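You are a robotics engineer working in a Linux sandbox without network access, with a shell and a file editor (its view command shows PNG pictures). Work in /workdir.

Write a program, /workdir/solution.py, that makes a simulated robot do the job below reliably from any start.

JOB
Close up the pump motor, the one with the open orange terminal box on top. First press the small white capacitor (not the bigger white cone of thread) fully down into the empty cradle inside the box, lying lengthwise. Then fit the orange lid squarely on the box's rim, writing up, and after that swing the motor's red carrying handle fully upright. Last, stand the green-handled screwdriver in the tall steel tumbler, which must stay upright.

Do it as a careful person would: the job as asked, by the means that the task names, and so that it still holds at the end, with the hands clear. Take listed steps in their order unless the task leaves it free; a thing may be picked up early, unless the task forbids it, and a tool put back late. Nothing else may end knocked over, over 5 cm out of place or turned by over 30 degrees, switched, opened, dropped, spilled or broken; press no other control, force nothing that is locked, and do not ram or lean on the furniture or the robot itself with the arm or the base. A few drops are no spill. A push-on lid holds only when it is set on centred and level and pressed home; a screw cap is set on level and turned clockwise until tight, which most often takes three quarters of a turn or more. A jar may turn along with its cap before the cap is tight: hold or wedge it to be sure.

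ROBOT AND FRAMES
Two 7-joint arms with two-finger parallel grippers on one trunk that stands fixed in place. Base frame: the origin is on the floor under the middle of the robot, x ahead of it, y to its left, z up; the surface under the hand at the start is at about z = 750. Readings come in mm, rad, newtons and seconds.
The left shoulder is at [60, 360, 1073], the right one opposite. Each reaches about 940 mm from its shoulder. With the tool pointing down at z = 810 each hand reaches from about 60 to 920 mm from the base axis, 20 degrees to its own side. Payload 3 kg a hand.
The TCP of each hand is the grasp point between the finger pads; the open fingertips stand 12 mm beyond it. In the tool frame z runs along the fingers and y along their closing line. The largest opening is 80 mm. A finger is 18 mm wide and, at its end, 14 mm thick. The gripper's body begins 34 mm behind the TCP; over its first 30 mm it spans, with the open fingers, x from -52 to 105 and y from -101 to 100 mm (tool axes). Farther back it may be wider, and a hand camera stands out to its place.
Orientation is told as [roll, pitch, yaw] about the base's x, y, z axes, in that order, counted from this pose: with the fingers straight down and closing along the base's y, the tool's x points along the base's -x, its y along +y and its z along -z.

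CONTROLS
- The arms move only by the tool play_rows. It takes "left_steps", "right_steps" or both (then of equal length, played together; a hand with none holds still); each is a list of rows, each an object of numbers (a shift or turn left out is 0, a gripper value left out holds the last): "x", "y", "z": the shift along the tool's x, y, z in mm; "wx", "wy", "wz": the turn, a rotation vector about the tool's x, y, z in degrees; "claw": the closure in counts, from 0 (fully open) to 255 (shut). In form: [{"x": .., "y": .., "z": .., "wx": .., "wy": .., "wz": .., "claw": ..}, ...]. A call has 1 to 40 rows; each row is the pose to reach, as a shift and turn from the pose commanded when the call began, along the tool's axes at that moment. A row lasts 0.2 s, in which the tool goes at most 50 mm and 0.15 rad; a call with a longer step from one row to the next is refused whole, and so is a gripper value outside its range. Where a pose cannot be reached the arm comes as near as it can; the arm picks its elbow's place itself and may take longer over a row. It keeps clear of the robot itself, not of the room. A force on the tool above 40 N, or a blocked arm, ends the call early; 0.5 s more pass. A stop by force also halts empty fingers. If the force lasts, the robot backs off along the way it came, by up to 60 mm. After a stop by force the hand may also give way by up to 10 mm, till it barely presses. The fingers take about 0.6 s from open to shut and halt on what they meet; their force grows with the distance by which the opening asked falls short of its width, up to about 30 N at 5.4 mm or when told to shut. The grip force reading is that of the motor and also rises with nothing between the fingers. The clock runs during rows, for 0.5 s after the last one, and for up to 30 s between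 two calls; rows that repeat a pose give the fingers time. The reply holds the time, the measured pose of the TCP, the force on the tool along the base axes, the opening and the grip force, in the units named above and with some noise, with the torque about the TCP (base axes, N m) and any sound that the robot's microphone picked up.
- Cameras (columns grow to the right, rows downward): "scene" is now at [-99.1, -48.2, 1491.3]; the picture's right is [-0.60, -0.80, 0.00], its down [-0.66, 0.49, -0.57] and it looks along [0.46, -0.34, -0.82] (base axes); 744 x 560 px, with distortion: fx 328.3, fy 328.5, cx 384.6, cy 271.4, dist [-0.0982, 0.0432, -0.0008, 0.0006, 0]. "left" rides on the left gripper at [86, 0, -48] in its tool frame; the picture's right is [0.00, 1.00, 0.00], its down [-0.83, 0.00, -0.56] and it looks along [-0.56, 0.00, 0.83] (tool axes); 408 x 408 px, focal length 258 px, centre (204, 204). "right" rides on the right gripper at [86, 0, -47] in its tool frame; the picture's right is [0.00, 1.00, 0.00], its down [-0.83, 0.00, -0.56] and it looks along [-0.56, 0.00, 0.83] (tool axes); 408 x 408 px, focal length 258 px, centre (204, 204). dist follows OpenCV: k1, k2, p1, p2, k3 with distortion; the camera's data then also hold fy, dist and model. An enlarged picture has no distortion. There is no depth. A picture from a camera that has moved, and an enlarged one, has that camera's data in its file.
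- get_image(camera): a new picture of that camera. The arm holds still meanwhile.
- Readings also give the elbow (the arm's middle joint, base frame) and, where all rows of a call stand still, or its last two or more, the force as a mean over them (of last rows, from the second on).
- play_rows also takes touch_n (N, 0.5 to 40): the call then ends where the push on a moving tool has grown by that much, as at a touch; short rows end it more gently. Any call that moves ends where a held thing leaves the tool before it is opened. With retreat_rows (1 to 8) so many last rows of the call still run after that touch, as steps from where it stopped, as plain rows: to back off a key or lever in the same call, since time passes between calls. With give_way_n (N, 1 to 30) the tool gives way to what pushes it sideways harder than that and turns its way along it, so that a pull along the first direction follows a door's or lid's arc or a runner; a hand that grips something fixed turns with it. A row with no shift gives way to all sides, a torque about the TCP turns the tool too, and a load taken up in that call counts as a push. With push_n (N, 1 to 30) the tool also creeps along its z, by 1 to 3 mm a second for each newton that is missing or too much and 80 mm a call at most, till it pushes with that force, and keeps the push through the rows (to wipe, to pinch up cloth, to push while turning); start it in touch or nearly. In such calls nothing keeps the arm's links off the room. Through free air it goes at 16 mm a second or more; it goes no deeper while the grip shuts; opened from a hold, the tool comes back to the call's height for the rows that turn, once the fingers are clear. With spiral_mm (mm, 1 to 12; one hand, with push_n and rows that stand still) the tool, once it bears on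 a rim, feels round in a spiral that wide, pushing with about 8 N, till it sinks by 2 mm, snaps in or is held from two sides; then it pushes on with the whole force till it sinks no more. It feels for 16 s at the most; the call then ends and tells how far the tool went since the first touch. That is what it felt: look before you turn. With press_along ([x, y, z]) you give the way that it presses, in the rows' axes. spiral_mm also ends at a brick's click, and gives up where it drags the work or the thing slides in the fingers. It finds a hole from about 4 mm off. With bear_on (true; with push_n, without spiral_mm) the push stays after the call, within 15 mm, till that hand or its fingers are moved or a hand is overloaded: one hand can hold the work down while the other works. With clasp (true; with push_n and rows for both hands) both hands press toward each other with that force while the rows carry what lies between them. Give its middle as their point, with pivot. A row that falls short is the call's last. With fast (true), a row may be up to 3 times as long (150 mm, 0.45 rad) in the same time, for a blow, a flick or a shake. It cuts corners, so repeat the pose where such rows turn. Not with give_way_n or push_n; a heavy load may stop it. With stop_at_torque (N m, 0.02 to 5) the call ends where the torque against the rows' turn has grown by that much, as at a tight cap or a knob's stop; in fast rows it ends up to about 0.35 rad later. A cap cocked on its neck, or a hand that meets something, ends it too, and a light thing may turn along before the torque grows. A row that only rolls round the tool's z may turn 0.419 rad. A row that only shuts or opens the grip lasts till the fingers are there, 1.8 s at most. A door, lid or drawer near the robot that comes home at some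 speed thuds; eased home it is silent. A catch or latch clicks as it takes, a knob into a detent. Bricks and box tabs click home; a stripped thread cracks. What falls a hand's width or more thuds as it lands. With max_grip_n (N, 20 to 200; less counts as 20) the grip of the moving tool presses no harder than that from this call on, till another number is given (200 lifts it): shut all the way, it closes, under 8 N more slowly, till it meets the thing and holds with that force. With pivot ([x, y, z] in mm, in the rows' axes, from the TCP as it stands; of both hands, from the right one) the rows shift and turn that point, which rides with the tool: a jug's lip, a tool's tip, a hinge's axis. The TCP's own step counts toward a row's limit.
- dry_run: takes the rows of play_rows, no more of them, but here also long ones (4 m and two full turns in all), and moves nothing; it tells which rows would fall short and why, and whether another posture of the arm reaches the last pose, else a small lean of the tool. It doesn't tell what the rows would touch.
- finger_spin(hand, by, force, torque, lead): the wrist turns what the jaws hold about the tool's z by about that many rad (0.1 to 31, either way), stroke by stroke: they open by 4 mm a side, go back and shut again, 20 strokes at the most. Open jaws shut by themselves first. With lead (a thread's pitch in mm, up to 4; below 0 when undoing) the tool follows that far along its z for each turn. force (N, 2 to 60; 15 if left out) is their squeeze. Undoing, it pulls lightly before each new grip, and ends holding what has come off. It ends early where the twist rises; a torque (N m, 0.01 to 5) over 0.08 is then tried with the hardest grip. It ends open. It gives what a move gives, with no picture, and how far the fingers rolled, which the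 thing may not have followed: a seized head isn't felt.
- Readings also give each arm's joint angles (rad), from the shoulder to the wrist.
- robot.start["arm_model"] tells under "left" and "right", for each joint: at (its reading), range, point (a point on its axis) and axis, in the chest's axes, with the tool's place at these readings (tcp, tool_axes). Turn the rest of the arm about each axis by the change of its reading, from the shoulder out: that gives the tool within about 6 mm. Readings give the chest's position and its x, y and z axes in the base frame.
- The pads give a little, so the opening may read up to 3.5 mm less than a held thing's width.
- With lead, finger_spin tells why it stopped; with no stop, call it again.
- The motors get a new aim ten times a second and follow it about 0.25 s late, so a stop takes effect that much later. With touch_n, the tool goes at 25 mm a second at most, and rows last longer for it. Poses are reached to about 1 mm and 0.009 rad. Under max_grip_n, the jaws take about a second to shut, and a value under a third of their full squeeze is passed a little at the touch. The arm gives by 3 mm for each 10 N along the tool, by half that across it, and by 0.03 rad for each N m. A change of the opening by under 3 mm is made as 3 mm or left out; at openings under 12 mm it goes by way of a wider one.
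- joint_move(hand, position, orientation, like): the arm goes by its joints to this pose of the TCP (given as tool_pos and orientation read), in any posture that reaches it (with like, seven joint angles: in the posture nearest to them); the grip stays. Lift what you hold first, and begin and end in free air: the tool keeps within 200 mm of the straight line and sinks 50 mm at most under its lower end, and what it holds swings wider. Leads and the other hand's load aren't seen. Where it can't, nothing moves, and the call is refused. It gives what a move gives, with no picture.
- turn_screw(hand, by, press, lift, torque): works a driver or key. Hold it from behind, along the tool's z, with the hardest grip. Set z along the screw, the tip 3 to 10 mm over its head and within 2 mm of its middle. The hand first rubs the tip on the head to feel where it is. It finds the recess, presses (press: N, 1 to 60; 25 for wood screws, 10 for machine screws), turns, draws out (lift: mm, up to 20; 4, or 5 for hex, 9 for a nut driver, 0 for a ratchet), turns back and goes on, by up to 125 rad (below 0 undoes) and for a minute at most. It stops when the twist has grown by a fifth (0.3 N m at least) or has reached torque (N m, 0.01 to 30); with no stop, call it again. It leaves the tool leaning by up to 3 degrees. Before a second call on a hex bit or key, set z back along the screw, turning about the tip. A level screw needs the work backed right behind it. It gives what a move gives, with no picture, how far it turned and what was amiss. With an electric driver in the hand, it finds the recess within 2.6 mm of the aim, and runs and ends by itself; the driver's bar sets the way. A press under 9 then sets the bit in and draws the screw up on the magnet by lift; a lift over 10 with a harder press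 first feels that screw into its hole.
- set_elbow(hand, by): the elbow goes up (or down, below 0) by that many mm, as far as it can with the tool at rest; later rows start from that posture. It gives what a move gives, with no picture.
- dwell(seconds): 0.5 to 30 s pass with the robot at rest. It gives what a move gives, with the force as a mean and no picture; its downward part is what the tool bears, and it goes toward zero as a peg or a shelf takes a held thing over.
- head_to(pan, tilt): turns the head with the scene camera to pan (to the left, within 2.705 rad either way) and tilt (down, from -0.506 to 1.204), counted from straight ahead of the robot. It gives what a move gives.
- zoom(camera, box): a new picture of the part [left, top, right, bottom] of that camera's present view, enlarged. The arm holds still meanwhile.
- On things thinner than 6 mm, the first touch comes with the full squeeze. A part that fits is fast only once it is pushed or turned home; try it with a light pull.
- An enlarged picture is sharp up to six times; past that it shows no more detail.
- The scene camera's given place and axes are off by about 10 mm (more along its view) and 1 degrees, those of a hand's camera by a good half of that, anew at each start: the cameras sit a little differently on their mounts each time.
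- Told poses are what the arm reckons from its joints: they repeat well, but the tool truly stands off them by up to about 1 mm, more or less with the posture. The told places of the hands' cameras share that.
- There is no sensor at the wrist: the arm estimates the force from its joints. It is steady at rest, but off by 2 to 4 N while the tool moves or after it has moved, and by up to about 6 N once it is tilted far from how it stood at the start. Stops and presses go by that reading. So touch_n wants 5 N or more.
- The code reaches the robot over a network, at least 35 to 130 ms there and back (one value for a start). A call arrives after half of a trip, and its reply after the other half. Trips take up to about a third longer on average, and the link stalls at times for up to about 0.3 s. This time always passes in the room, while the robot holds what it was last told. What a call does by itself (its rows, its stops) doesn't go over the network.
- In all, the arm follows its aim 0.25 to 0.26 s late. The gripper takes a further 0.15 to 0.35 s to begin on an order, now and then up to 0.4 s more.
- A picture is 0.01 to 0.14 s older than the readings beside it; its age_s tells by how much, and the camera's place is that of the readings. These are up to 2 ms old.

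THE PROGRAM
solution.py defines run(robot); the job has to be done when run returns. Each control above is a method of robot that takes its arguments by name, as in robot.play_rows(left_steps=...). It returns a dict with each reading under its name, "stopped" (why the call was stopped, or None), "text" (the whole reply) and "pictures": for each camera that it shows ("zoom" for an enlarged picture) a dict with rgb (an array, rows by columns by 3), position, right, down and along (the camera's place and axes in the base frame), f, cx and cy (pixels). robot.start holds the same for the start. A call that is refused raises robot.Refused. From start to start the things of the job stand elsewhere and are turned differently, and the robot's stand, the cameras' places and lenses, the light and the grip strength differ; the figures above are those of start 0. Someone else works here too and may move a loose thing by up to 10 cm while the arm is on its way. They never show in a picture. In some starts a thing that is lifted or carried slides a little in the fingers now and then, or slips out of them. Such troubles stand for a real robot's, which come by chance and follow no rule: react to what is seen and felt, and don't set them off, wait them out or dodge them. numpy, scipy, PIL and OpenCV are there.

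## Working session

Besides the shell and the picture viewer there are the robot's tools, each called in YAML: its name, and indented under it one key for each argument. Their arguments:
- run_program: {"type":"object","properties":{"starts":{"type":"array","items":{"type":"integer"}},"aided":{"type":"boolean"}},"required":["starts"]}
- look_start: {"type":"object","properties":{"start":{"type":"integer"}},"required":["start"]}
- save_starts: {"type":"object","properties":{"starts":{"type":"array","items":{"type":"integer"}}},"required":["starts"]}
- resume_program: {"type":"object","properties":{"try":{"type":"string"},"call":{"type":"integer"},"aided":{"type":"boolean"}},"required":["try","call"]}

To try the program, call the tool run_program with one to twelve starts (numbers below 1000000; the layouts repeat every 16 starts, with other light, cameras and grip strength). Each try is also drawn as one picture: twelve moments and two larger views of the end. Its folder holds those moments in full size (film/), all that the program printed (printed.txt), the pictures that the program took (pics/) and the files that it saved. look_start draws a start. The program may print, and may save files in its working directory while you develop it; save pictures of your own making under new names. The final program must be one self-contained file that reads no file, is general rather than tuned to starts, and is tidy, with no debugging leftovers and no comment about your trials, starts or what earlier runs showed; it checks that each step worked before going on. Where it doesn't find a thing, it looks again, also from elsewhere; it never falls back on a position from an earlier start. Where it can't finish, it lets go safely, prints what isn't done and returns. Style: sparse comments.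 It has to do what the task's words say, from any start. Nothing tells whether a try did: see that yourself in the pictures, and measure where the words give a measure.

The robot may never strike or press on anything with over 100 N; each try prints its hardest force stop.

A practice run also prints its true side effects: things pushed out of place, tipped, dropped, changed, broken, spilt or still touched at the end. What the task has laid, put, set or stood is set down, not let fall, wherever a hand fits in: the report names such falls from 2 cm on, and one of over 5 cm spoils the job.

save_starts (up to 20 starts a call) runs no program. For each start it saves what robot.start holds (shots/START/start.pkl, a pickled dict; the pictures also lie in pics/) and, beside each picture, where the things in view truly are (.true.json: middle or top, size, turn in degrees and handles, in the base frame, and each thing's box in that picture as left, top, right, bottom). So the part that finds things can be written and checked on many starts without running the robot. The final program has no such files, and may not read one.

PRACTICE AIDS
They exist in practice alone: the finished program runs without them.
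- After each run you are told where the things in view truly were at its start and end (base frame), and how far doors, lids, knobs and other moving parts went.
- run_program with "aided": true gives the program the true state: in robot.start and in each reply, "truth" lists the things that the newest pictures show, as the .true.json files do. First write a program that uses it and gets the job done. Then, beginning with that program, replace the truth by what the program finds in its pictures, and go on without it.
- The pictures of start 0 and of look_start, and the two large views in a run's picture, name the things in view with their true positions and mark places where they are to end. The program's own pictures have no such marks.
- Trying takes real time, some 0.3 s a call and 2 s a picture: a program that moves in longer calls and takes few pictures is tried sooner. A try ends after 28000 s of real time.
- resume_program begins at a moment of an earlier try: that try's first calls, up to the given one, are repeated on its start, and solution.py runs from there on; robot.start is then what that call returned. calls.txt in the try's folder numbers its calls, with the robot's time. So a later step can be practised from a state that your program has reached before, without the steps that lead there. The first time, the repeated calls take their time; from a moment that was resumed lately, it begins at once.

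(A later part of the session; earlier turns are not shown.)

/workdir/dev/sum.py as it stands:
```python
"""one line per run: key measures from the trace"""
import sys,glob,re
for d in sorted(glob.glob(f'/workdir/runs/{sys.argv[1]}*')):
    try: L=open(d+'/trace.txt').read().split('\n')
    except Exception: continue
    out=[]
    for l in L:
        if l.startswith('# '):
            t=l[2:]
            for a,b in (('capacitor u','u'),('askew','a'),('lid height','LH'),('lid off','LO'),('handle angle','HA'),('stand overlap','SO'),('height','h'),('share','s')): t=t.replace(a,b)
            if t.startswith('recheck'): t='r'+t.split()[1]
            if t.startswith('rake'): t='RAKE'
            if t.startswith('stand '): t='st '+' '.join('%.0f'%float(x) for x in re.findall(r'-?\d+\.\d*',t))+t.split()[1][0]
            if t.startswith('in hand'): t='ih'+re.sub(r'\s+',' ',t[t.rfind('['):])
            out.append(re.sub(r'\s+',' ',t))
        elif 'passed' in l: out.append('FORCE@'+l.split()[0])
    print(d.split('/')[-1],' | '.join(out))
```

run_program:
  starts: [202,213,221,222,224,225,226,227,228,230,231,235]
  aided: false

```text
start 202: the program ran to its end; ended at 312 s after 176 calls; force stops 0; side effects: none; picture: runs/040_start202/film.png
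truly, at the start (base frame, mm): new capacitor middle [650.0, 18.0, 766.0], turned -90.0 degrees; capacitor cradle top [465.0, -132.0, 869.0], turned -79.0 degrees; terminal box lid middle [485.0, 49.0, 763.0], turned -92.0 degrees; terminal box rim top [479.0, -129.0, 902.0], turned -79.0 degrees; carrying handle middle [536.0, -118.0, 862.0], turned to -110.0 degrees (shut -110.0, open 0.0); green screwdriver middle [800.0, -189.0, 760.0], turned -90.0 degrees; steel tumbler middle [461.0, -436.0, 807.0], turned -90.0 degrees; motor fan middle [466.0, -60.0, 812.0], turned to 0.0 degrees (shut 0.0, open 360.0); pump motor middle [483.0, -148.0, 826.0], turned -79.0 degrees; 13 mm steel nut middle [430.0, 145.0, 753.0], turned -90.0 degrees; white thread cone middle [628.0, -347.0, 777.0], turned -69.0 degrees; casing bolt middle [446.0, 161.0, 753.0], turned 124.0 degrees; black motor cable middle [545.0, -94.0, 809.0]; rusty casing bolt middle [464.0, 173.0, 753.0], turned 90.0 degrees; teal wire middle [600.0, -338.0, 761.0]; teal wire middle [597.0, -304.0, 760.0]
truly, at the end (base frame, mm): capacitor cradle top [465.0, -132.0, 869.0], turned -79.0 degrees; terminal box lid middle [479.0, -130.0, 912.0], turned -80.0 degrees; terminal box rim top [479.0, -129.0, 902.0], turned -79.0 degrees; carrying handle middle [480.0, -129.0, 945.0], turned to -0.6 degrees (shut -110.0, open 0.0); green screwdriver middle [466.0, -445.0, 833.0], turned 135.0 degrees; steel tumbler middle [461.0, -436.0, 807.0], turned -90.0 degrees; 14 mm wrench socket middle [499.0, -643.0, 764.0], turned 129.0 degrees; yellow screwdriver middle [538.0, -710.0, 762.0], turned 3.0 degrees; steel gear middle [513.0, -603.0, 760.0], turned -90.0 degrees; round tin middle [525.0, -622.0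, 766.0], turned -90.0 degrees; 17 mm wrench socket middle [543.0, -646.0, 766.0], turned 37.0 degrees; 12 mm wrench socket middle [559.0, -610.0, 769.0], turned -90.0 degrees
truly, parts that move: carrying handle turns from -110 (shut) to 0 (open) degrees: -110 at the start, -110 to -0 on the way, -0.6 at the end; motor fan turns from 0 (shut) to 360 (open) degrees: 0 at the start, 0 to 0 on the way, 0 at the end; pliers handle turns from 0 (shut) to 30 (open) degrees: -0 at the start, -0 to -0 on the way, -0 at the end; cooler motor shaft turns from 0 (shut) to 360 (open) degrees: -0 at the start, -0 to -0 on the way, -0 at the end

start 213: the program ran to its end; ended at 318 s after 178 calls; force stops 1, the hardest at 40 N; side effects: none; picture: runs/040_start213/film.png
truly, at the start (base frame, mm): new capacitor middle [700.0, 268.0, 766.0], turned -90.0 degrees; capacitor cradle top [515.0, 118.0, 869.0], turned -79.0 degrees; terminal box lid middle [510.0, 295.0, 763.0], turned 141.0 degrees; terminal box rim top [529.0, 121.0, 902.0], turned -79.0 degrees; carrying handle middle [586.0, 132.0, 862.0], turned to -110.0 degrees (shut -110.0, open 0.0); green screwdriver middle [850.0, 61.0, 760.0], turned -90.0 degrees; steel tumbler middle [511.0, -186.0, 807.0], turned -90.0 degrees; motor fan middle [516.0, 190.0, 812.0], turned to 0.0 degrees (shut 0.0, open 360.0); thin wire offcut middle [584.0, -170.0, 757.0]; thin wire offcut middle [575.0, -171.0, 755.0]; 13 mm steel nut middle [480.0, 395.0, 753.0], turned -90.0 degrees; white thread cone middle [678.0, -97.0, 777.0], turned -69.0 degrees; long tie bolt middle [564.0, -168.0, 753.0], turned -126.0 degrees; rusty 12 mm nut middle [606.0, -159.0, 753.0], turned -21.0 degrees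; pump motor middle [533.0, 102.0, 826.0], turned -79.0 degrees; combination spanner middle [578.0, -204.0, 754.0], turned -107.0 degrees
truly, at the end (base frame, mm): capacitor cradle top [515.0, 118.0, 869.0], turned -79.0 degrees; terminal box lid middle [529.0, 120.0, 912.0], turned 101.0 degrees; terminal box rim top [529.0, 121.0, 902.0], turned -79.0 degrees; carrying handle middle [530.0, 121.0, 945.0], turned to -0.5 degrees (shut -110.0, open 0.0); green screwdriver middle [511.0, -175.0, 833.0], turned -106.0 degrees; steel tumbler middle [511.0, -186.0, 807.0], turned -90.0 degrees; brass impeller middle [485.0, 502.0, 757.0], turned -90.0 degrees; ceiling fan cover middle [561.0, 672.0, 771.0], turned -90.0 degrees
truly, parts that move: carrying handle turns from -110 (shut) to 0 (open) degrees: -110 at the start, -110 to 0 on the way, -0.5 at the end; motor fan turns from 0 (shut) to 360 (open) degrees: 0 at the start, 0 to 0 on the way, -0 at the end; pliers handle turns from 0 (shut) to 30 (open) degrees: -0 at the start, -0 to -0 on the way, -0 at the end

start 221: the program ran to its end; ended at 369 s after 215 calls; force stops 0; side effects: none; picture: runs/040_start221/film.png
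truly, at the start (base frame, mm): new capacitor middle [481.0, 64.0, 766.0], turned 1.0 degrees; capacitor cradle top [415.0, -182.0, 869.0], turned -79.0 degrees; terminal box lid middle [438.0, -16.0, 763.0], turned 170.0 degrees; terminal box rim top [429.0, -179.0, 902.0], turned -79.0 degrees; carrying handle middle [486.0, -168.0, 862.0], turned to -110.0 degrees (shut -110.0, open 0.0); green screwdriver middle [750.0, -239.0, 760.0], turned -90.0 degrees; steel tumbler middle [411.0, -486.0, 807.0], turned -90.0 degrees; pump motor middle [433.0, -197.0, 826.0], turned -79.0 degrees; lid screw middle [400.0, -355.0, 753.0], turned 2.0 degrees; lid screw middle [424.0, -362.0, 753.0], turned -68.0 degrees; black motor cable middle [495.0, -144.0, 809.0]; thick cotton string middle [399.0, -392.0, 752.0]; pliers handle middle [502.0, -321.0, 756.0], turned to -0.0 degrees (shut 0.0, open 30.0); motor fan middle [416.0, -110.0, 812.0], turned to 0.0 degrees (shut 0.0, open 360.0); white thread middle [366.0, -403.0, 751.0]; red pliers middle [522.0, -337.0, 756.0], turned -151.0 degrees
truly, at the end (base frame, mm): terminal box lid middle [429.0, -180.0, 912.0], turned 101.0 degrees; terminal box rim top [429.0, -179.0, 902.0], turned -79.0 degrees; carrying handle middle [429.0, -179.0, 945.0], turned to -0.1 degrees (shut -110.0, open 0.0); green screwdriver middle [419.0, -492.0, 833.0], turned 128.0 degrees; steel tumbler middle [411.0, -486.0, 807.0], turned -90.0 degrees; 14 mm wrench socket middle [449.0, -693.0, 764.0], turned 129.0 degrees; steel gear middle [463.0, -653.0, 760.0], turned -90.0 degrees; round tin middle [475.0, -672.0, 766.0], turned -90.0 degrees; yellow screwdriver middle [488.0, -760.0, 762.0], turned 3.0 degrees; 17 mm wrench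 socket middle [493.0, -696.0, 766.0], turned 37.0 degrees; 12 mm wrench socket middle [509.0, -660.0, 769.0], turned -90.0 degrees; combination spanner middle [478.0, -504.0, 754.0], turned -107.0 degrees; thin wire offcut middle [475.0, -471.0, 755.0]; rewound stator middle [615.0, -655.0, 801.0], turned -90.0 degrees; long tie bolt middle [464.0, -468.0, 753.0], turned -126.0 degrees; thin wire offcut middle [484.0, -470.0, 757.0]
truly, parts that move: carrying handle turns from -110 (shut) to 0 (open) degrees: -110 at the start, -110 to 0 on the way, -0.1 at the end; pliers handle turns from 0 (shut) to 30 (open) degrees: -0 at the start, -0 to -0 on the way, -0 at the end; motor fan turns from 0 (shut) to 360 (open) degrees: 0 at the start, 0 to 0 on the way, -0 at the end; cooler motor shaft turns from 0 (shut) to 360 (open) degrees: -0 at the start, -0 to -0 on the way, -0 at the end
stand_driver: it slipped out of the fingers

start 222: the program ran to its end; ended at 362 s after 198 calls; force stops 0; side effects: none; picture: runs/040_start222/film.png
truly, at the start (base frame, mm): new capacitor middle [700.0, 168.0, 766.0], turned -90.0 degrees; capacitor cradle top [515.0, 18.0, 869.0], turned -79.0 degrees; terminal box lid middle [547.0, 198.0, 763.0], turned 111.0 degrees; terminal box rim top [529.0, 21.0, 902.0], turned -79.0 degrees; carrying handle middle [586.0, 32.0, 862.0], turned to -110.0 degrees (shut -110.0, open 0.0); green screwdriver middle [850.0, -39.0, 760.0], turned -90.0 degrees; steel tumbler middle [511.0, -286.0, 807.0], turned -90.0 degrees; white thread cone middle [678.0, -197.0, 777.0], turned -69.0 degrees; teal wire middle [650.0, -188.0, 761.0]; teal wire middle [647.0, -154.0, 760.0]; red motor lead middle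 [704.0, -85.0, 776.0]; red pliers middle [622.0, -137.0, 756.0], turned -151.0 degrees; pliers handle middle [602.0, -121.0, 756.0], turned to -0.0 degrees (shut 0.0, open 30.0); ceiling fan stator middle [767.0, -148.0, 765.0], turned -90.0 degrees; rusty 12 mm nut middle [606.0, -259.0, 753.0], turned -21.0 degrees; thin wire offcut middle [584.0, -270.0, 757.0]
truly, at the end (base frame, mm): capacitor cradle top [515.0, 18.0, 869.0], turned -79.0 degrees; terminal box lid middle [529.0, 20.0, 912.0], turned 101.0 degrees; terminal box rim top [529.0, 21.0, 902.0], turned -79.0 degrees; carrying handle middle [531.0, 21.0, 945.0], turned to -1.9 degrees (shut -110.0, open 0.0); green screwdriver middle [502.0, -289.0, 833.0], turned 25.0 degrees; steel tumbler middle [511.0, -286.0, 807.0], turned -90.0 degrees; yellow screwdriver middle [588.0, -560.0, 762.0], turned 3.0 degrees
truly, parts that move: carrying handle turns from -110 (shut) to 0 (open) degrees: -110 at the start, -110 to 0 on the way, -1.9 at the end; pliers handle turns from 0 (shut) to 30 (open) degrees: -0 at the start, -0 to -0 on the way, -0 at the end; motor fan turns from 0 (shut) to 360 (open) degrees: 0 at the start, 0 to 0 on the way, 0 at the end

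start 224: the program ran to its end; ended at 593 s after 343 calls; force stops 0; side effects: tumbler tipped; green driver on the floor; tumbler was pushed out of place; picture: runs/040_start224/film.png
truly, at the start (base frame, mm): new capacitor middle [585.0, -54.0, 766.0], turned -105.0 degrees; capacitor cradle top [415.0, -182.0, 869.0], turned -79.0 degrees; terminal box lid middle [385.0, -5.0, 763.0], turned -94.0 degrees; terminal box rim top [429.0, -179.0, 902.0], turned -79.0 degrees; carrying handle middle [486.0, -168.0, 862.0], turned to -110.0 degrees (shut -110.0, open 0.0); green screwdriver middle [750.0, -239.0, 760.0], turned -90.0 degrees; steel tumbler middle [383.0, -504.0, 807.0], turned 90.0 degrees; black motor cable middle [495.0, -144.0, 809.0]; motor fan middle [416.0, -110.0, 812.0], turned to 0.0 degrees (shut 0.0, open 360.0); shaft seal middle [556.0, 33.0, 753.0], turned -90.0 degrees; lid screw middle [539.0, -54.0, 753.0], turned -118.0 degrees; lid screw middle [528.0, -61.0, 753.0], turned 62.0 degrees; pump motor middle [433.0, -197.0, 826.0], turned -79.0 degrees; ring spanner middle [623.0, 91.0, 754.0], turned 65.0 degrees; small blue screwdriver middle [693.0, 5.0, 754.0], turned 79.0 degrees; taped cable joint middle [546.0, -162.0, 754.0], turned 0.0 degrees
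truly, at the end (base frame, mm): terminal box lid middle [429.0, -180.0, 912.0], turned -79.0 degrees; terminal box rim top [429.0, -179.0, 902.0], turned -79.0 degrees; carrying handle middle [429.0, -179.0, 945.0], turned to -0.0 degrees (shut -110.0, open 0.0); green screwdriver middle [243.0, -637.0, 9.0], turned 73.0 degrees; 14 mm wrench socket middle [449.0, -693.0, 764.0], turned 129.0 degrees; steel gear middle [463.0, -653.0, 760.0], turned -90.0 degrees; round tin middle [475.0, -672.0, 766.0], turned -90.0 degrees; yellow screwdriver middle [488.0, -760.0, 762.0], turned 3.0 degrees; 17 mm wrench socket middle [493.0, -696.0, 766.0], turned 37.0 degrees; 12 mm wrench socket middle [509.0, -660.0, 769.0], turned -90.0 degrees; combination spanner middle [478.0, -504.0, 754.0], turned -107.0 degrees; thin wire offcut middle [475.0, -471.0, 755.0]; rewound stator middle [615.0, -655.0, 801.0], turned -90.0 degrees; long tie bolt middle [464.0, -468.0, 753.0], turned -126.0 degrees; thin wire offcut middle [484.0, -470.0, 757.0]; combination spanner middle [523.0, -516.0, 754.0], turned -98.0 degrees
truly, parts that move: carrying handle turns from -110 (shut) to 0 (open) degrees: -110 at the start, -110 to -0 on the way, -0 at the end; motor fan turns from 0 (shut) to 360 (open) degrees: 0 at the start, 0 to 0 on the way, -0 at the end; pliers handle turns from 0 (shut) to 30 (open) degrees: -0 at the start, -0 to -0 on the way, -0 at the end; cooler motor shaft turns from 0 (shut) to 360 (open) degrees: -0 at the start, -0 to -0 on the way, 0 at the end; tester dial turns from 0 (shut) to 110 (open) degrees: 0 at the start, 0 to 0 on the way, 0 at the end
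stand_driver: it slipped out of the fingers
stand_driver: the screwdriver is not standing in the tumbler
stand_driver: the tumbler is not to be seen
stand_driver: the tumbler is not to be seen
stand_driver: no camera can be brought there
stand_driver: no camera can be brought there
Not done: the screwdriver

start 225: the program ran to its end; ended at 301 s after 173 calls; force stops 0; side effects: none; picture: runs/040_start225/film.png
truly, at the start (base frame, mm): new capacitor middle [616.0, 421.0, 766.0], turned -144.0 degrees; capacitor cradle top [515.0, 118.0, 869.0], turned -79.0 degrees; terminal box lid middle [510.0, 307.0, 763.0], turned -33.0 degrees; terminal box rim top [529.0, 121.0, 902.0], turned -79.0 degrees; carrying handle middle [586.0, 132.0, 862.0], turned to -110.0 degrees (shut -110.0, open 0.0); green screwdriver middle [850.0, 61.0, 760.0], turned -90.0 degrees; steel tumbler middle [486.0, -243.0, 808.0], turned 105.0 degrees; motor fan middle [516.0, 190.0, 812.0], turned to 0.0 degrees (shut 0.0, open 360.0); white thread cone middle [678.0, -97.0, 777.0], turned -69.0 degrees; black motor cable middle [595.0, 156.0, 809.0]; teal wire middle [650.0, -88.0, 761.0]; thin wire offcut middle [584.0, -170.0, 757.0]; 13 mm steel nut middle [480.0, 395.0, 753.0], turned -90.0 degrees; casing bolt middle [496.0, 411.0, 753.0], turned 124.0 degrees; thin wire offcut middle [575.0, -171.0, 755.0]; teal wire middle [647.0, -54.0, 760.0]
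truly, at the end (base frame, mm): capacitor cradle top [515.0, 118.0, 869.0], turned -79.0 degrees; terminal box lid middle [529.0, 121.0, 912.0], turned -78.0 degrees; terminal box rim top [529.0, 121.0, 902.0], turned -79.0 degrees; carrying handle middle [530.0, 121.0, 945.0], turned to -0.5 degrees (shut -110.0, open 0.0); green screwdriver middle [477.0, -242.0, 834.0], turned 24.0 degrees; steel tumbler middle [486.0, -242.0, 808.0], turned 105.0 degrees; brass impeller middle [485.0, 502.0, 757.0], turned -90.0 degrees; ceiling fan cover middle [561.0, 672.0, 771.0], turned -90.0 degrees
truly, parts that move: carrying handle turns from -110 (shut) to 0 (open) degrees: -110 at the start, -110 to 0 on the way, -0.5 at the end; motor fan turns from 0 (shut) to 360 (open) degrees: 0 at the start, 0 to 0 on the way, -0 at the end; pliers handle turns from 0 (shut) to 30 (open) degrees: -0 at the start, -0 to -0 on the way, -0 at the end

start 226: the program ran to its end; ended at 449 s after 242 calls; force stops 0; side effects: none; picture: runs/040_start226/film.png
truly, at the start (base frame, mm): new capacitor middle [700.0, 168.0, 766.0], turned -90.0 degrees; capacitor cradle top [515.0, 18.0, 869.0], turned -79.0 degrees; terminal box lid middle [496.0, 191.0, 763.0], turned -4.0 degrees; terminal box rim top [529.0, 21.0, 902.0], turned -79.0 degrees; carrying handle middle [586.0, 32.0, 862.0], turned to -110.0 degrees (shut -110.0, open 0.0); green screwdriver middle [850.0, -39.0, 760.0], turned -90.0 degrees; steel tumbler middle [511.0, -286.0, 807.0], turned -90.0 degrees; thick cotton string middle [499.0, -192.0, 752.0]; white thread middle [467.0, -203.0, 751.0]; lid screw middle [524.0, -162.0, 753.0], turned -68.0 degrees; combination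 spanner middle [578.0, -304.0, 754.0], turned -107.0 degrees; lid screw middle [500.0, -155.0, 753.0], turned 2.0 degrees; stepped coil former middle [713.0, 449.0, 817.0], turned -90.0 degrees; rusty 12 mm nut middle [606.0, -259.0, 753.0], turned -21.0 degrees; casing bolt middle [546.0, 352.0, 753.0], turned -34.0 degrees; shaft seal middle [656.0, 233.0, 753.0], turned -90.0 degrees
truly, at the end (base frame, mm): capacitor cradle top [515.0, 18.0, 869.0], turned -79.0 degrees; terminal box lid middle [529.0, 20.0, 912.0], turned -79.0 degrees; terminal box rim top [529.0, 21.0, 902.0], turned -79.0 degrees; carrying handle middle [531.0, 21.0, 945.0], turned to -2.0 degrees (shut -110.0, open 0.0); green screwdriver middle [505.0, -294.0, 833.0], turned 32.0 degrees; steel tumbler middle [511.0, -285.0, 807.0], turned -90.0 degrees; yellow screwdriver middle [588.0, -560.0, 762.0], turned 3.0 degrees
truly, parts that move: carrying handle turns from -110 (shut) to 0 (open) degrees: -110 at the start, -110 to -0 on the way, -2 at the end; motor fan turns from 0 (shut) to 360 (open) degrees: 0 at the start, 0 to 0 on the way, -0 at the end; pliers handle turns from 0 (shut) to 30 (open) degrees: -0 at the start, -0 to -0 on the way, -0 at the end

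start 227: the program ran to its end; ended at 345 s after 192 calls; force stops 1, the hardest at 40 N; side effects: none; picture: runs/040_start227/film.png
truly, at the start (base frame, mm): new capacitor middle [568.0, 174.0, 766.0], turned 21.0 degrees; capacitor cradle top [465.0, -132.0, 869.0], turned -79.0 degrees; terminal box lid middle [482.0, 22.0, 763.0], turned 3.0 degrees; terminal box rim top [479.0, -129.0, 902.0], turned -79.0 degrees; carrying handle middle [536.0, -118.0, 862.0], turned to -110.0 degrees (shut -110.0, open 0.0); green screwdriver middle [800.0, -189.0, 760.0], turned -90.0 degrees; steel tumbler middle [461.0, -435.0, 807.0], turned -90.0 degrees; white thread cone middle [628.0, -347.0, 777.0], turned -69.0 degrees; thin wire offcut middle [534.0, -420.0, 757.0]; teal wire middle [600.0, -337.0, 761.0]; thin wire offcut middle [525.0, -421.0, 755.0]; rusty 12 mm nut middle [556.0, -409.0, 753.0], turned -21.0 degrees; long tie bolt middle [514.0, -418.0, 753.0], turned -126.0 degrees; teal wire middle [597.0, -304.0, 760.0]; 18 mm steel washer middle [576.0, -420.0, 751.0], turned -90.0 degrees; combination spanner middle [528.0, -454.0, 754.0], turned -107.0 degrees
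truly, at the end (base frame, mm): capacitor cradle top [465.0, -132.0, 869.0], turned -79.0 degrees; terminal box lid middle [478.0, -129.0, 912.0], turned 100.0 degrees; terminal box rim top [479.0, -129.0, 902.0], turned -79.0 degrees; carrying handle middle [480.0, -129.0, 945.0], turned to -0.6 degrees (shut -110.0, open 0.0); green screwdriver middle [461.0, -444.0, 833.0], turned 106.0 degrees; steel tumbler middle [461.0, -435.0, 807.0], turned -90.0 degrees; 14 mm wrench socket middle [499.0, -643.0, 764.0], turned 129.0 degrees; yellow screwdriver middle [538.0, -710.0, 762.0], turned 3.0 degrees; steel gear middle [513.0, -603.0, 760.0], turned -90.0 degrees; round tin middle [525.0, -622.0, 766.0], turned -90.0 degrees; 17 mm wrench socket middle [543.0, -646.0, 766.0], turned 37.0 degrees; 12 mm wrench socket middle [559.0, -610.0, 769.0], turned -90.0 degrees
truly, parts that move: carrying handle turns from -110 (shut) to 0 (open) degrees: -110 at the start, -110 to -0 on the way, -0.6 at the end; motor fan turns from 0 (shut) to 360 (open) degrees: 0 at the start, 0 to 177.7 on the way, 177.7 at the end; pliers handle turns from 0 (shut) to 30 (open) degrees: -0 at the start, -0 to -0 on the way, -0 at the end; cooler motor shaft turns from 0 (shut) to 360 (open) degrees: -0 at the start, -0 to -0 on the way, -0 at the end

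start 228: the program ran to its end; ended at 343 s after 200 calls; force stops 0; side effects: none; picture: runs/040_start228/film.png
truly, at the start (base frame, mm): new capacitor middle [600.0, -32.0, 766.0], turned -90.0 degrees; capacitor cradle top [415.0, -182.0, 869.0], turned -79.0 degrees; terminal box lid middle [428.0, 7.0, 763.0], turned -91.0 degrees; terminal box rim top [429.0, -179.0, 902.0], turned -79.0 degrees; carrying handle middle [486.0, -168.0, 862.0], turned to -110.0 degrees (shut -110.0, open 0.0); green screwdriver middle [750.0, -239.0, 760.0], turned -90.0 degrees; steel tumbler middle [411.0, -485.0, 807.0], turned -90.0 degrees; motor fan middle [416.0, -110.0, 812.0], turned to 0.0 degrees (shut 0.0, open 360.0); thick cotton string middle [399.0, -392.0, 752.0]; lid screw middle [424.0, -362.0, 753.0], turned -68.0 degrees; white thread middle [367.0, -403.0, 751.0]; 13 mm steel nut middle [380.0, 95.0, 753.0], turned -90.0 degrees; lid screw middle [400.0, -355.0, 753.0], turned 2.0 degrees; casing bolt middle [396.0, 111.0, 753.0], turned 124.0 degrees; long tie bolt middle [464.0, -468.0, 753.0], turned -126.0 degrees; black motor cable middle [495.0, -144.0, 809.0]
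truly, at the end (base frame, mm): terminal box lid middle [429.0, -180.0, 912.0], turned -79.0 degrees; terminal box rim top [429.0, -179.0, 902.0], turned -79.0 degrees; carrying handle middle [430.0, -179.0, 945.0], turned to -1.3 degrees (shut -110.0, open 0.0); green screwdriver middle [409.0, -496.0, 833.0], turned 108.0 degrees; steel tumbler middle [411.0, -485.0, 807.0], turned -90.0 degrees; 14 mm wrench socket middle [449.0, -693.0, 764.0], turned 129.0 degrees; steel gear middle [463.0, -653.0, 760.0], turned -90.0 degrees; round tin middle [475.0, -672.0, 766.0], turned -90.0 degrees; yellow screwdriver middle [488.0, -760.0, 762.0], turned 3.0 degrees; 17 mm wrench socket middle [493.0, -696.0, 766.0], turned 37.0 degrees; 12 mm wrench socket middle [509.0, -660.0, 769.0], turned -90.0 degrees; combination spanner middle [478.0, -504.0, 754.0], turned -107.0 degrees; thin wire offcut middle [475.0, -471.0, 755.0]; rewound stator middle [615.0, -655.0, 801.0], turned -90.0 degrees; long tie bolt middle [464.0, -468.0, 753.0], turned -126.0 degrees; thin wire offcut middle [484.0, -470.0, 757.0]
truly, parts that move: carrying handle turns from -110 (shut) to 0 (open) degrees: -110 at the start, -110 to -0 on the way, -1.3 at the end; motor fan turns from 0 (shut) to 360 (open) degrees: 0 at the start, 0 to 0 on the way, -0 at the end; pliers handle turns from 0 (shut) to 30 (open) degrees: -0 at the start, -0 to -0 on the way, -0 at the end; cooler motor shaft turns from 0 (shut) to 360 (open) degrees: -0 at the start, -0 to -0 on the way, -0 at the end
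fit_lid: it slipped out of the fingers

start 230: the program ran to its end; ended at 425 s after 231 calls; force stops 0; side effects: none; picture: runs/040_start230/film.png
truly, at the start (base frame, mm): new capacitor middle [700.0, 268.0, 766.0], turned -90.0 degrees; capacitor cradle top [515.0, 118.0, 869.0], turned -79.0 degrees; terminal box lid middle [537.0, 296.0, 763.0], turned 49.0 degrees; terminal box rim top [529.0, 121.0, 902.0], turned -79.0 degrees; carrying handle middle [586.0, 132.0, 862.0], turned to -110.0 degrees (shut -110.0, open 0.0); green screwdriver middle [850.0, 61.0, 760.0], turned -90.0 degrees; steel tumbler middle [511.0, -186.0, 807.0], turned -90.0 degrees; motor fan middle [516.0, 190.0, 812.0], turned to 0.0 degrees (shut 0.0, open 360.0); pump motor middle [533.0, 102.0, 826.0], turned -79.0 degrees; black motor cable middle [595.0, 156.0, 809.0]; 13 mm steel nut middle [480.0, 395.0, 753.0], turned -90.0 degrees; casing bolt middle [496.0, 411.0, 753.0], turned 124.0 degrees; rusty casing bolt middle [514.0, 423.0, 753.0], turned 90.0 degrees; casing bolt middle [546.0, 452.0, 753.0], turned -34.0 degrees; shaft seal middle [656.0, 333.0, 753.0], turned -90.0 degrees; brass impeller middle [485.0, 502.0, 757.0], turned -90.0 degrees
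truly, at the end (base frame, mm): capacitor cradle top [515.0, 118.0, 869.0], turned -79.0 degrees; terminal box lid middle [529.0, 120.0, 912.0], turned 101.0 degrees; terminal box rim top [529.0, 121.0, 902.0], turned -79.0 degrees; carrying handle middle [530.0, 121.0, 945.0], turned to -1.0 degrees (shut -110.0, open 0.0); green screwdriver middle [511.0, -176.0, 833.0], turned -106.0 degrees; steel tumbler middle [511.0, -186.0, 807.0], turned -90.0 degrees; brass impeller middle [485.0, 502.0, 757.0], turned -90.0 degrees; ceiling fan cover middle [561.0, 672.0, 771.0], turned -90.0 degrees
truly, parts that move: carrying handle turns from -110 (shut) to 0 (open) degrees: -110 at the start, -110 to 0 on the way, -1 at the end; motor fan turns from 0 (shut) to 360 (open) degrees: 0 at the start, 0 to 0 on the way, -0 at the end; pliers handle turns from 0 (shut) to 30 (open) degrees: -0 at the start, -0 to -0 on the way, -0 at the end
fit_lid: it slipped out of the fingers
stand_driver: it slipped out of the fingers

start 231: the program ran to its end; ended at 355 s after 185 calls; force stops 0; side effects: none; picture: runs/040_start231/film.png
truly, at the start (base frame, mm): new capacitor middle [608.0, -53.0, 766.0], turned 87.0 degrees; capacitor cradle top [465.0, -182.0, 869.0], turned -79.0 degrees; terminal box lid middle [484.0, 4.0, 763.0], turned -173.0 degrees; terminal box rim top [479.0, -179.0, 902.0], turned -79.0 degrees; carrying handle middle [536.0, -168.0, 862.0], turned to -110.0 degrees (shut -110.0, open 0.0); green screwdriver middle [800.0, -239.0, 760.0], turned -90.0 degrees; steel tumbler middle [439.0, -560.0, 808.0], turned -169.0 degrees; white thread cone middle [628.0, -397.0, 777.0], turned -69.0 degrees; teal wire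 middle [600.0, -387.0, 761.0]; teal wire middle [597.0, -354.0, 760.0]; thin wire offcut middle [534.0, -470.0, 757.0]; thin wire offcut middle [525.0, -471.0, 755.0]; rusty 12 mm nut middle [556.0, -459.0, 753.0], turned -21.0 degrees; red pliers middle [572.0, -337.0, 756.0], turned -151.0 degrees; long tie bolt middle [514.0, -468.0, 753.0], turned -126.0 degrees; black motor cable middle [545.0, -144.0, 809.0]
truly, at the end (base frame, mm): capacitor cradle top [465.0, -182.0, 869.0], turned -79.0 degrees; terminal box lid middle [479.0, -180.0, 912.0], turned -79.0 degrees; terminal box rim top [479.0, -179.0, 902.0], turned -79.0 degrees; carrying handle middle [480.0, -179.0, 945.0], turned to -0.7 degrees (shut -110.0, open 0.0); green screwdriver middle [445.0, -568.0, 833.0], turned 117.0 degrees; steel tumbler middle [439.0, -559.0, 808.0], turned -169.0 degrees; 14 mm wrench socket middle [499.0, -693.0, 764.0], turned 129.0 degrees; steel gear middle [513.0, -653.0, 760.0], turned -90.0 degrees; yellow screwdriver middle [538.0, -760.0, 762.0], turned 3.0 degrees; round tin middle [525.0, -672.0, 766.0], turned -90.0 degrees; 17 mm wrench socket middle [543.0, -696.0, 766.0], turned 37.0 degrees; 12 mm wrench socket middle [559.0, -660.0, 769.0], turned -90.0 degrees
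truly, parts that move: carrying handle turns from -110 (shut) to 0 (open) degrees: -110 at the start, -110 to 0 on the way, -0.7 at the end; pliers handle turns from 0 (shut) to 30 (open) degrees: -0 at the start, -0 to -0 on the way, -0 at the end; motor fan turns from 0 (shut) to 360 (open) degrees: 0 at the start, 0 to 0 on the way, -0 at the end; cooler motor shaft turns from 0 (shut) to 360 (open) degrees: -0 at the start, -0 to -0 on the way, -0 at the end

start 235: the program ran to its end; ended at 490 s after 269 calls; force stops 0; side effects: none; picture: runs/040_start235/film.png
truly, at the start (base frame, mm): new capacitor middle [750.0, 18.0, 766.0], turned -90.0 degrees; capacitor cradle top [565.0, -132.0, 869.0], turned -79.0 degrees; terminal box lid middle [545.0, 28.0, 763.0], turned 14.0 degrees; terminal box rim top [579.0, -129.0, 902.0], turned -79.0 degrees; carrying handle middle [636.0, -118.0, 862.0], turned to -110.0 degrees (shut -110.0, open 0.0); green screwdriver middle [900.0, -189.0, 760.0], turned -90.0 degrees; steel tumbler middle [535.0, -405.0, 807.0], turned 10.0 degrees; thick cotton string middle [549.0, -342.0, 752.0]; lid screw middle [550.0, -305.0, 753.0], turned 2.0 degrees; lid screw middle [574.0, -312.0, 753.0], turned -68.0 degrees; white thread middle [517.0, -353.0, 751.0]; pump motor middle [583.0, -147.0, 826.0], turned -79.0 degrees; long tie bolt middle [614.0, -418.0, 753.0], turned -126.0 degrees; thin wire offcut middle [634.0, -420.0, 757.0]; pliers handle middle [652.0, -271.0, 756.0], turned to -0.0 degrees (shut 0.0, open 30.0); red pliers middle [672.0, -287.0, 756.0], turned -151.0 degrees
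truly, at the end (base frame, mm): capacitor cradle top [565.0, -132.0, 869.0], turned -79.0 degrees; terminal box lid middle [579.0, -128.0, 914.0], turned 100.0 degrees; terminal box rim top [579.0, -129.0, 902.0], turned -79.0 degrees; carrying handle middle [579.0, -129.0, 945.0], turned to -0.6 degrees (shut -110.0, open 0.0); green screwdriver middle [543.0, -411.0, 833.0], turned 137.0 degrees; steel tumbler middle [535.0, -405.0, 807.0], turned 9.0 degrees
truly, parts that move: carrying handle turns from -110 (shut) to 0 (open) degrees: -110 at the start, -110 to 0 on the way, -0.6 at the end; pliers handle turns from 0 (shut) to 30 (open) degrees: -0 at the start, -0 to -0 on the way, -0 at the end; motor fan turns from 0 (shut) to 360 (open) degrees: 0 at the start, 0 to 0.4 on the way, 0.4 at the end; cooler motor shaft turns from 0 (shut) to 360 (open) degrees: -0 at the start, -0 to -0 on the way, -0 at the end
fit_lid: it slipped out of the fingers
```

```bash
cd /workdir; ls; ls runs | tail -20; wc -l src/*.py; python dev/sum.py 040 | head -80
```

```text
__pycache__
dev
pics
runs
shots
solution.py
src
start0
tab.py
037_start206
037_start207
037_start208
037_start209
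037_start210
037_start213
038_start204
039_start209
040_start202
040_start213
040_start221
040_start222
040_start224
040_start225
040_start226
040_start227
040_start228
040_start230
040_start231
040_start235
  371 src/p1_core.py
   45 src/p2_motor.py
  105 src/p3_cam.py
   89 src/p4_see.py
  309 src/p5_things.py
  207 src/p6_plan.py
  212 src/p7_look.py
  516 src/p8_job.py
 1854 total
040_start202 r0.98 | ih[-1.2 0. -0.3] s 0.52 | u -0.9 v 0.3 a 0.1 | h wall 1.3 | h -0.2 | u -0.9 v 0.4 a 0.0 | r0.69 | LO [0.8 0.1 0. ] a -0.1 | LH 1.3 | LO [1. 0.1 0. ] a -0.9 | HA 111.0 | HA 0.0 | r0.90 | ih[2.6 6.2 4.2] s 0.80 | ih[ 0.1 -0. 0.3] s 0.82 | st 1 -0 -1T | SO 0.81 | calls 176 time 312
040_start213 r0.93 | ih[-0.2 -0. -1.5] s 0.96 | u -3.1 v 0.3 a 1.8 | FORCE@55 | h wall 0.5 | h -0.7 | u -2.9 v -0.2 a 1.7 | r0.74 | LO [-2. 0.5 0. ] a -0.3 | LH -0.2 | LO [ 0.9 -0. 0. ] a -0.1 | HA 109.0 | HA 1.0 | r0.92 | ih[0.8 3.3 3.5] s 0.74 | st 1 -1 -1T | SO 0.81 | calls 178 time 318
040_start221 r0.90 | ih[-2.1 -0. 5.7] s 0.74 | u -4.2 v -0.2 a -0.2 | h wall 0.6 | h -0.3 | u -3.2 v 0.2 a 0.1 | r0.66 | r0.82 | LO [-1.9 0.5 0. ] a -0.6 | LH -0.2 | LO [ 0.8 -0.5 0. ] a -0.1 | HA 109.0 | HA 0.0 | r0.85 | stand_driver: it slipped out of the fingers | SO 0.00 | r0.85 | ih[-1.8 -2. 3.2] s 0.80 | st 0 -0 -4T | SO 0.89 | calls 215 time 369
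040_start222 r0.92 | ih[ 0.7 -0. -1.8] s 0.71 | u -3.8 v -0.6 a 0.1 | h wall 0.4 | h -0.1 | u -4.4 v -0.4 a -0.1 | r0.70 | LO [-2. 0.4 0. ] a -0.5 | LH 0.5 | LO [ 0.9 -0.6 0. ] a -0.0 | r0.91 | RAKE | HA 109.0 | HA 2.0 | r0.79 | ih[ 0.4 3. -0.1] s 0.68 | st 0 -0 -3T | SO 0.87 | calls 198 time 362
040_start224 r0.92 | ih[-0.7 0. -3.4] s 0.79 | u -1.3 v 0.4 a 1.1 | h wall 0.4 | h 0.0 | u -0.9 v 0.1 a 1.0 | r0.76 | LO [ 2.1 -0.3 0. ] a -0.6 | LH 0.2 | LO [ 0.8 -0.5 0. ] a -0.1 | HA 112.0 | HA 0.0 | r0.90 | stand_driver: it slipped out of the fingers | SO 0.00 | r0.73 | ih[ 5.6 -1. 4.8] s 0.81 | st 1 -0 0T | stand_driver: the screwdriver is not standing in the tumbler | stand_driver: the tumbler is not to be seen | stand_driver: the tumbler is not to be seen | stand_driver: no camera can be brought there | stand_driver: no camera can be brought there | Not done: the screwdriver | calls 343 time 593
040_start225 r0.96 | ih[-0.3 -0. 4. ] s 0.76 | u -1.9 v 1.6 a -1.5 | h wall 0.3 | h 0.0 | u -1.6 v 1.5 a -1.7 | r0.67 | LO [ 0.8 -0.5 0. ] a -0.0 | LH 0.6 | LO [ 1.1 -0.4 0. ] a 0.0 | HA 111.0 | HA 1.0 | r0.95 | ih[ 1.8 -1. 4. ] s 0.68 | st 0 -0 -0T | SO 0.86 | calls 173 time 301
040_start226 r0.96 | ih[0.5 0. 3.8] s 0.42 | u -4.4 v -0.9 a 0.8 | h wall 0.3 | h 4.6 | u -4.1 v -0.4 a -0.4 | h 4.7 | u -5.1 v -0.4 a -0.1 | h 4.3 | u -6.3 v -0.5 a -0.2 | h -0.4 | u -5.5 v 0.4 a -0.3 | r0.66 | r0.79 | LO [-0.5 0.5 0. ] a 0.5 | LH 0.5 | LO [ 1. -0.3 0. ] a 0.0 | r0.78 | RAKE | HA 110.0 | HA 2.0 | r0.80 | ih[0.3 0.5 1.2] s 0.65 | st -0 0 -2T | SO 0.87 | calls 242 time 449
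040_start227 r0.99 | ih[-1.4 -0. 11.6] s 0.70 | u -2.6 v -0.2 a 0.8 | h wall 0.1 | h 0.0 | u -2.7 v -0.2 a 0.8 | r0.82 | r0.78 | LO [-3.3 -0.2 0. ] a -0.2 | FORCE@111 | LH 0.2 | LO [0.4 0.9 0. ] a -0.3 | HA 108.0 | HA 2.0 | r0.92 | ih[-7.1 -5.7 2.5] s 0.76 | st 0 -0 -8T | ih[0.2 0.2 0. ] s 0.77 | st 0 0 -8T | SO 0.83 | calls 192 time 344
040_start228 r0.93 | ih[ 0.2 -0. 8.8] s 0.56 | u -4.6 v -1.4 a 0.1 | h wall 0.7 | h 4.6 | u -4.6 v -1.1 a -0.1 | h -0.1 | u -3.0 v -0.1 a 0.1 | r0.69 | fit_lid: it slipped out of the fingers | r0.70 | LO [-0.8 1.9 0. ] a 0.0 | LH 0.5 | LO [ 0.9 -0.2 0. ] a -0.1 | HA 109.0 | HA 2.0 | r0.91 | ih[-6. -3.5 2.9] s 0.78 | st 1 0 -5T | SO 0.81 | calls 200 time 343
040_start230 r0.96 | ih[-1.5 -0. -0.2] s 0.74 | u -2.0 v 0.2 a 0.1 | h wall 0.5 | h -0.3 | u -1.8 v 0.4 a -0.2 | r0.79 | fit_lid: it slipped out of the fingers | r0.75 | LO [ 0. -0.2 0. ] a -0.1 | LH 0.2 | LO [ 0.8 -0.4 0. ] a -0.0 | HA 109.0 | HA 1.0 | r0.92 | stand_driver: it slipped out of the fingers | SO 0.00 | r0.75 | ih[ 2.7 -2.1 3.8] s 0.71 | st 0 -1 -2T | SO 0.88 | calls 231 time 424
040_start231 r0.98 | ih[1.3 0. 1.5] s 0.75 | u -3.0 v 0.1 a 5.4 | h wall 0.5 | h 0.0 | u -3.4 v 0.1 a 3.6 | r0.67 | LO [ 1.2 -1. 0. ] a 0.1 | LH 0.0 | LO [ 0.7 -0.7 0. ] a -0.0 | HA 109.0 | HA 1.0 | r0.93 | ih[-3. 1.8 4.7] s 0.77 | st 1 1 -5T | ih[ 0.5 0.7 -0. ] s 0.72 | st -1 0 -5T | SO 0.87 | calls 185 time 355
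040_start235 r0.96 | ih[-0.1 0. 0.5] s 0.78 | u -2.8 v -0.5 a 1.5 | h wall 1.2 | h -0.2 | u -2.3 v -0.4 a 1.3 | r0.83 | r0.79 | fit_lid: it slipped out of the fingers | r0.79 | LO [-1.7 -0.4 0. ] a -0.1 | LH 1.0 | LO [0.8 0. 0. ] a -0.0 | r0.78 | RAKE | r0.74 | RAKE | r0.84 | HA 83.0 | HA 52.0 | HA 0.0 | ih[ 0.5 2. -0.4] s 0.79 | st -0 -0 -2T | SO 0.87 | calls 269 time 490
```

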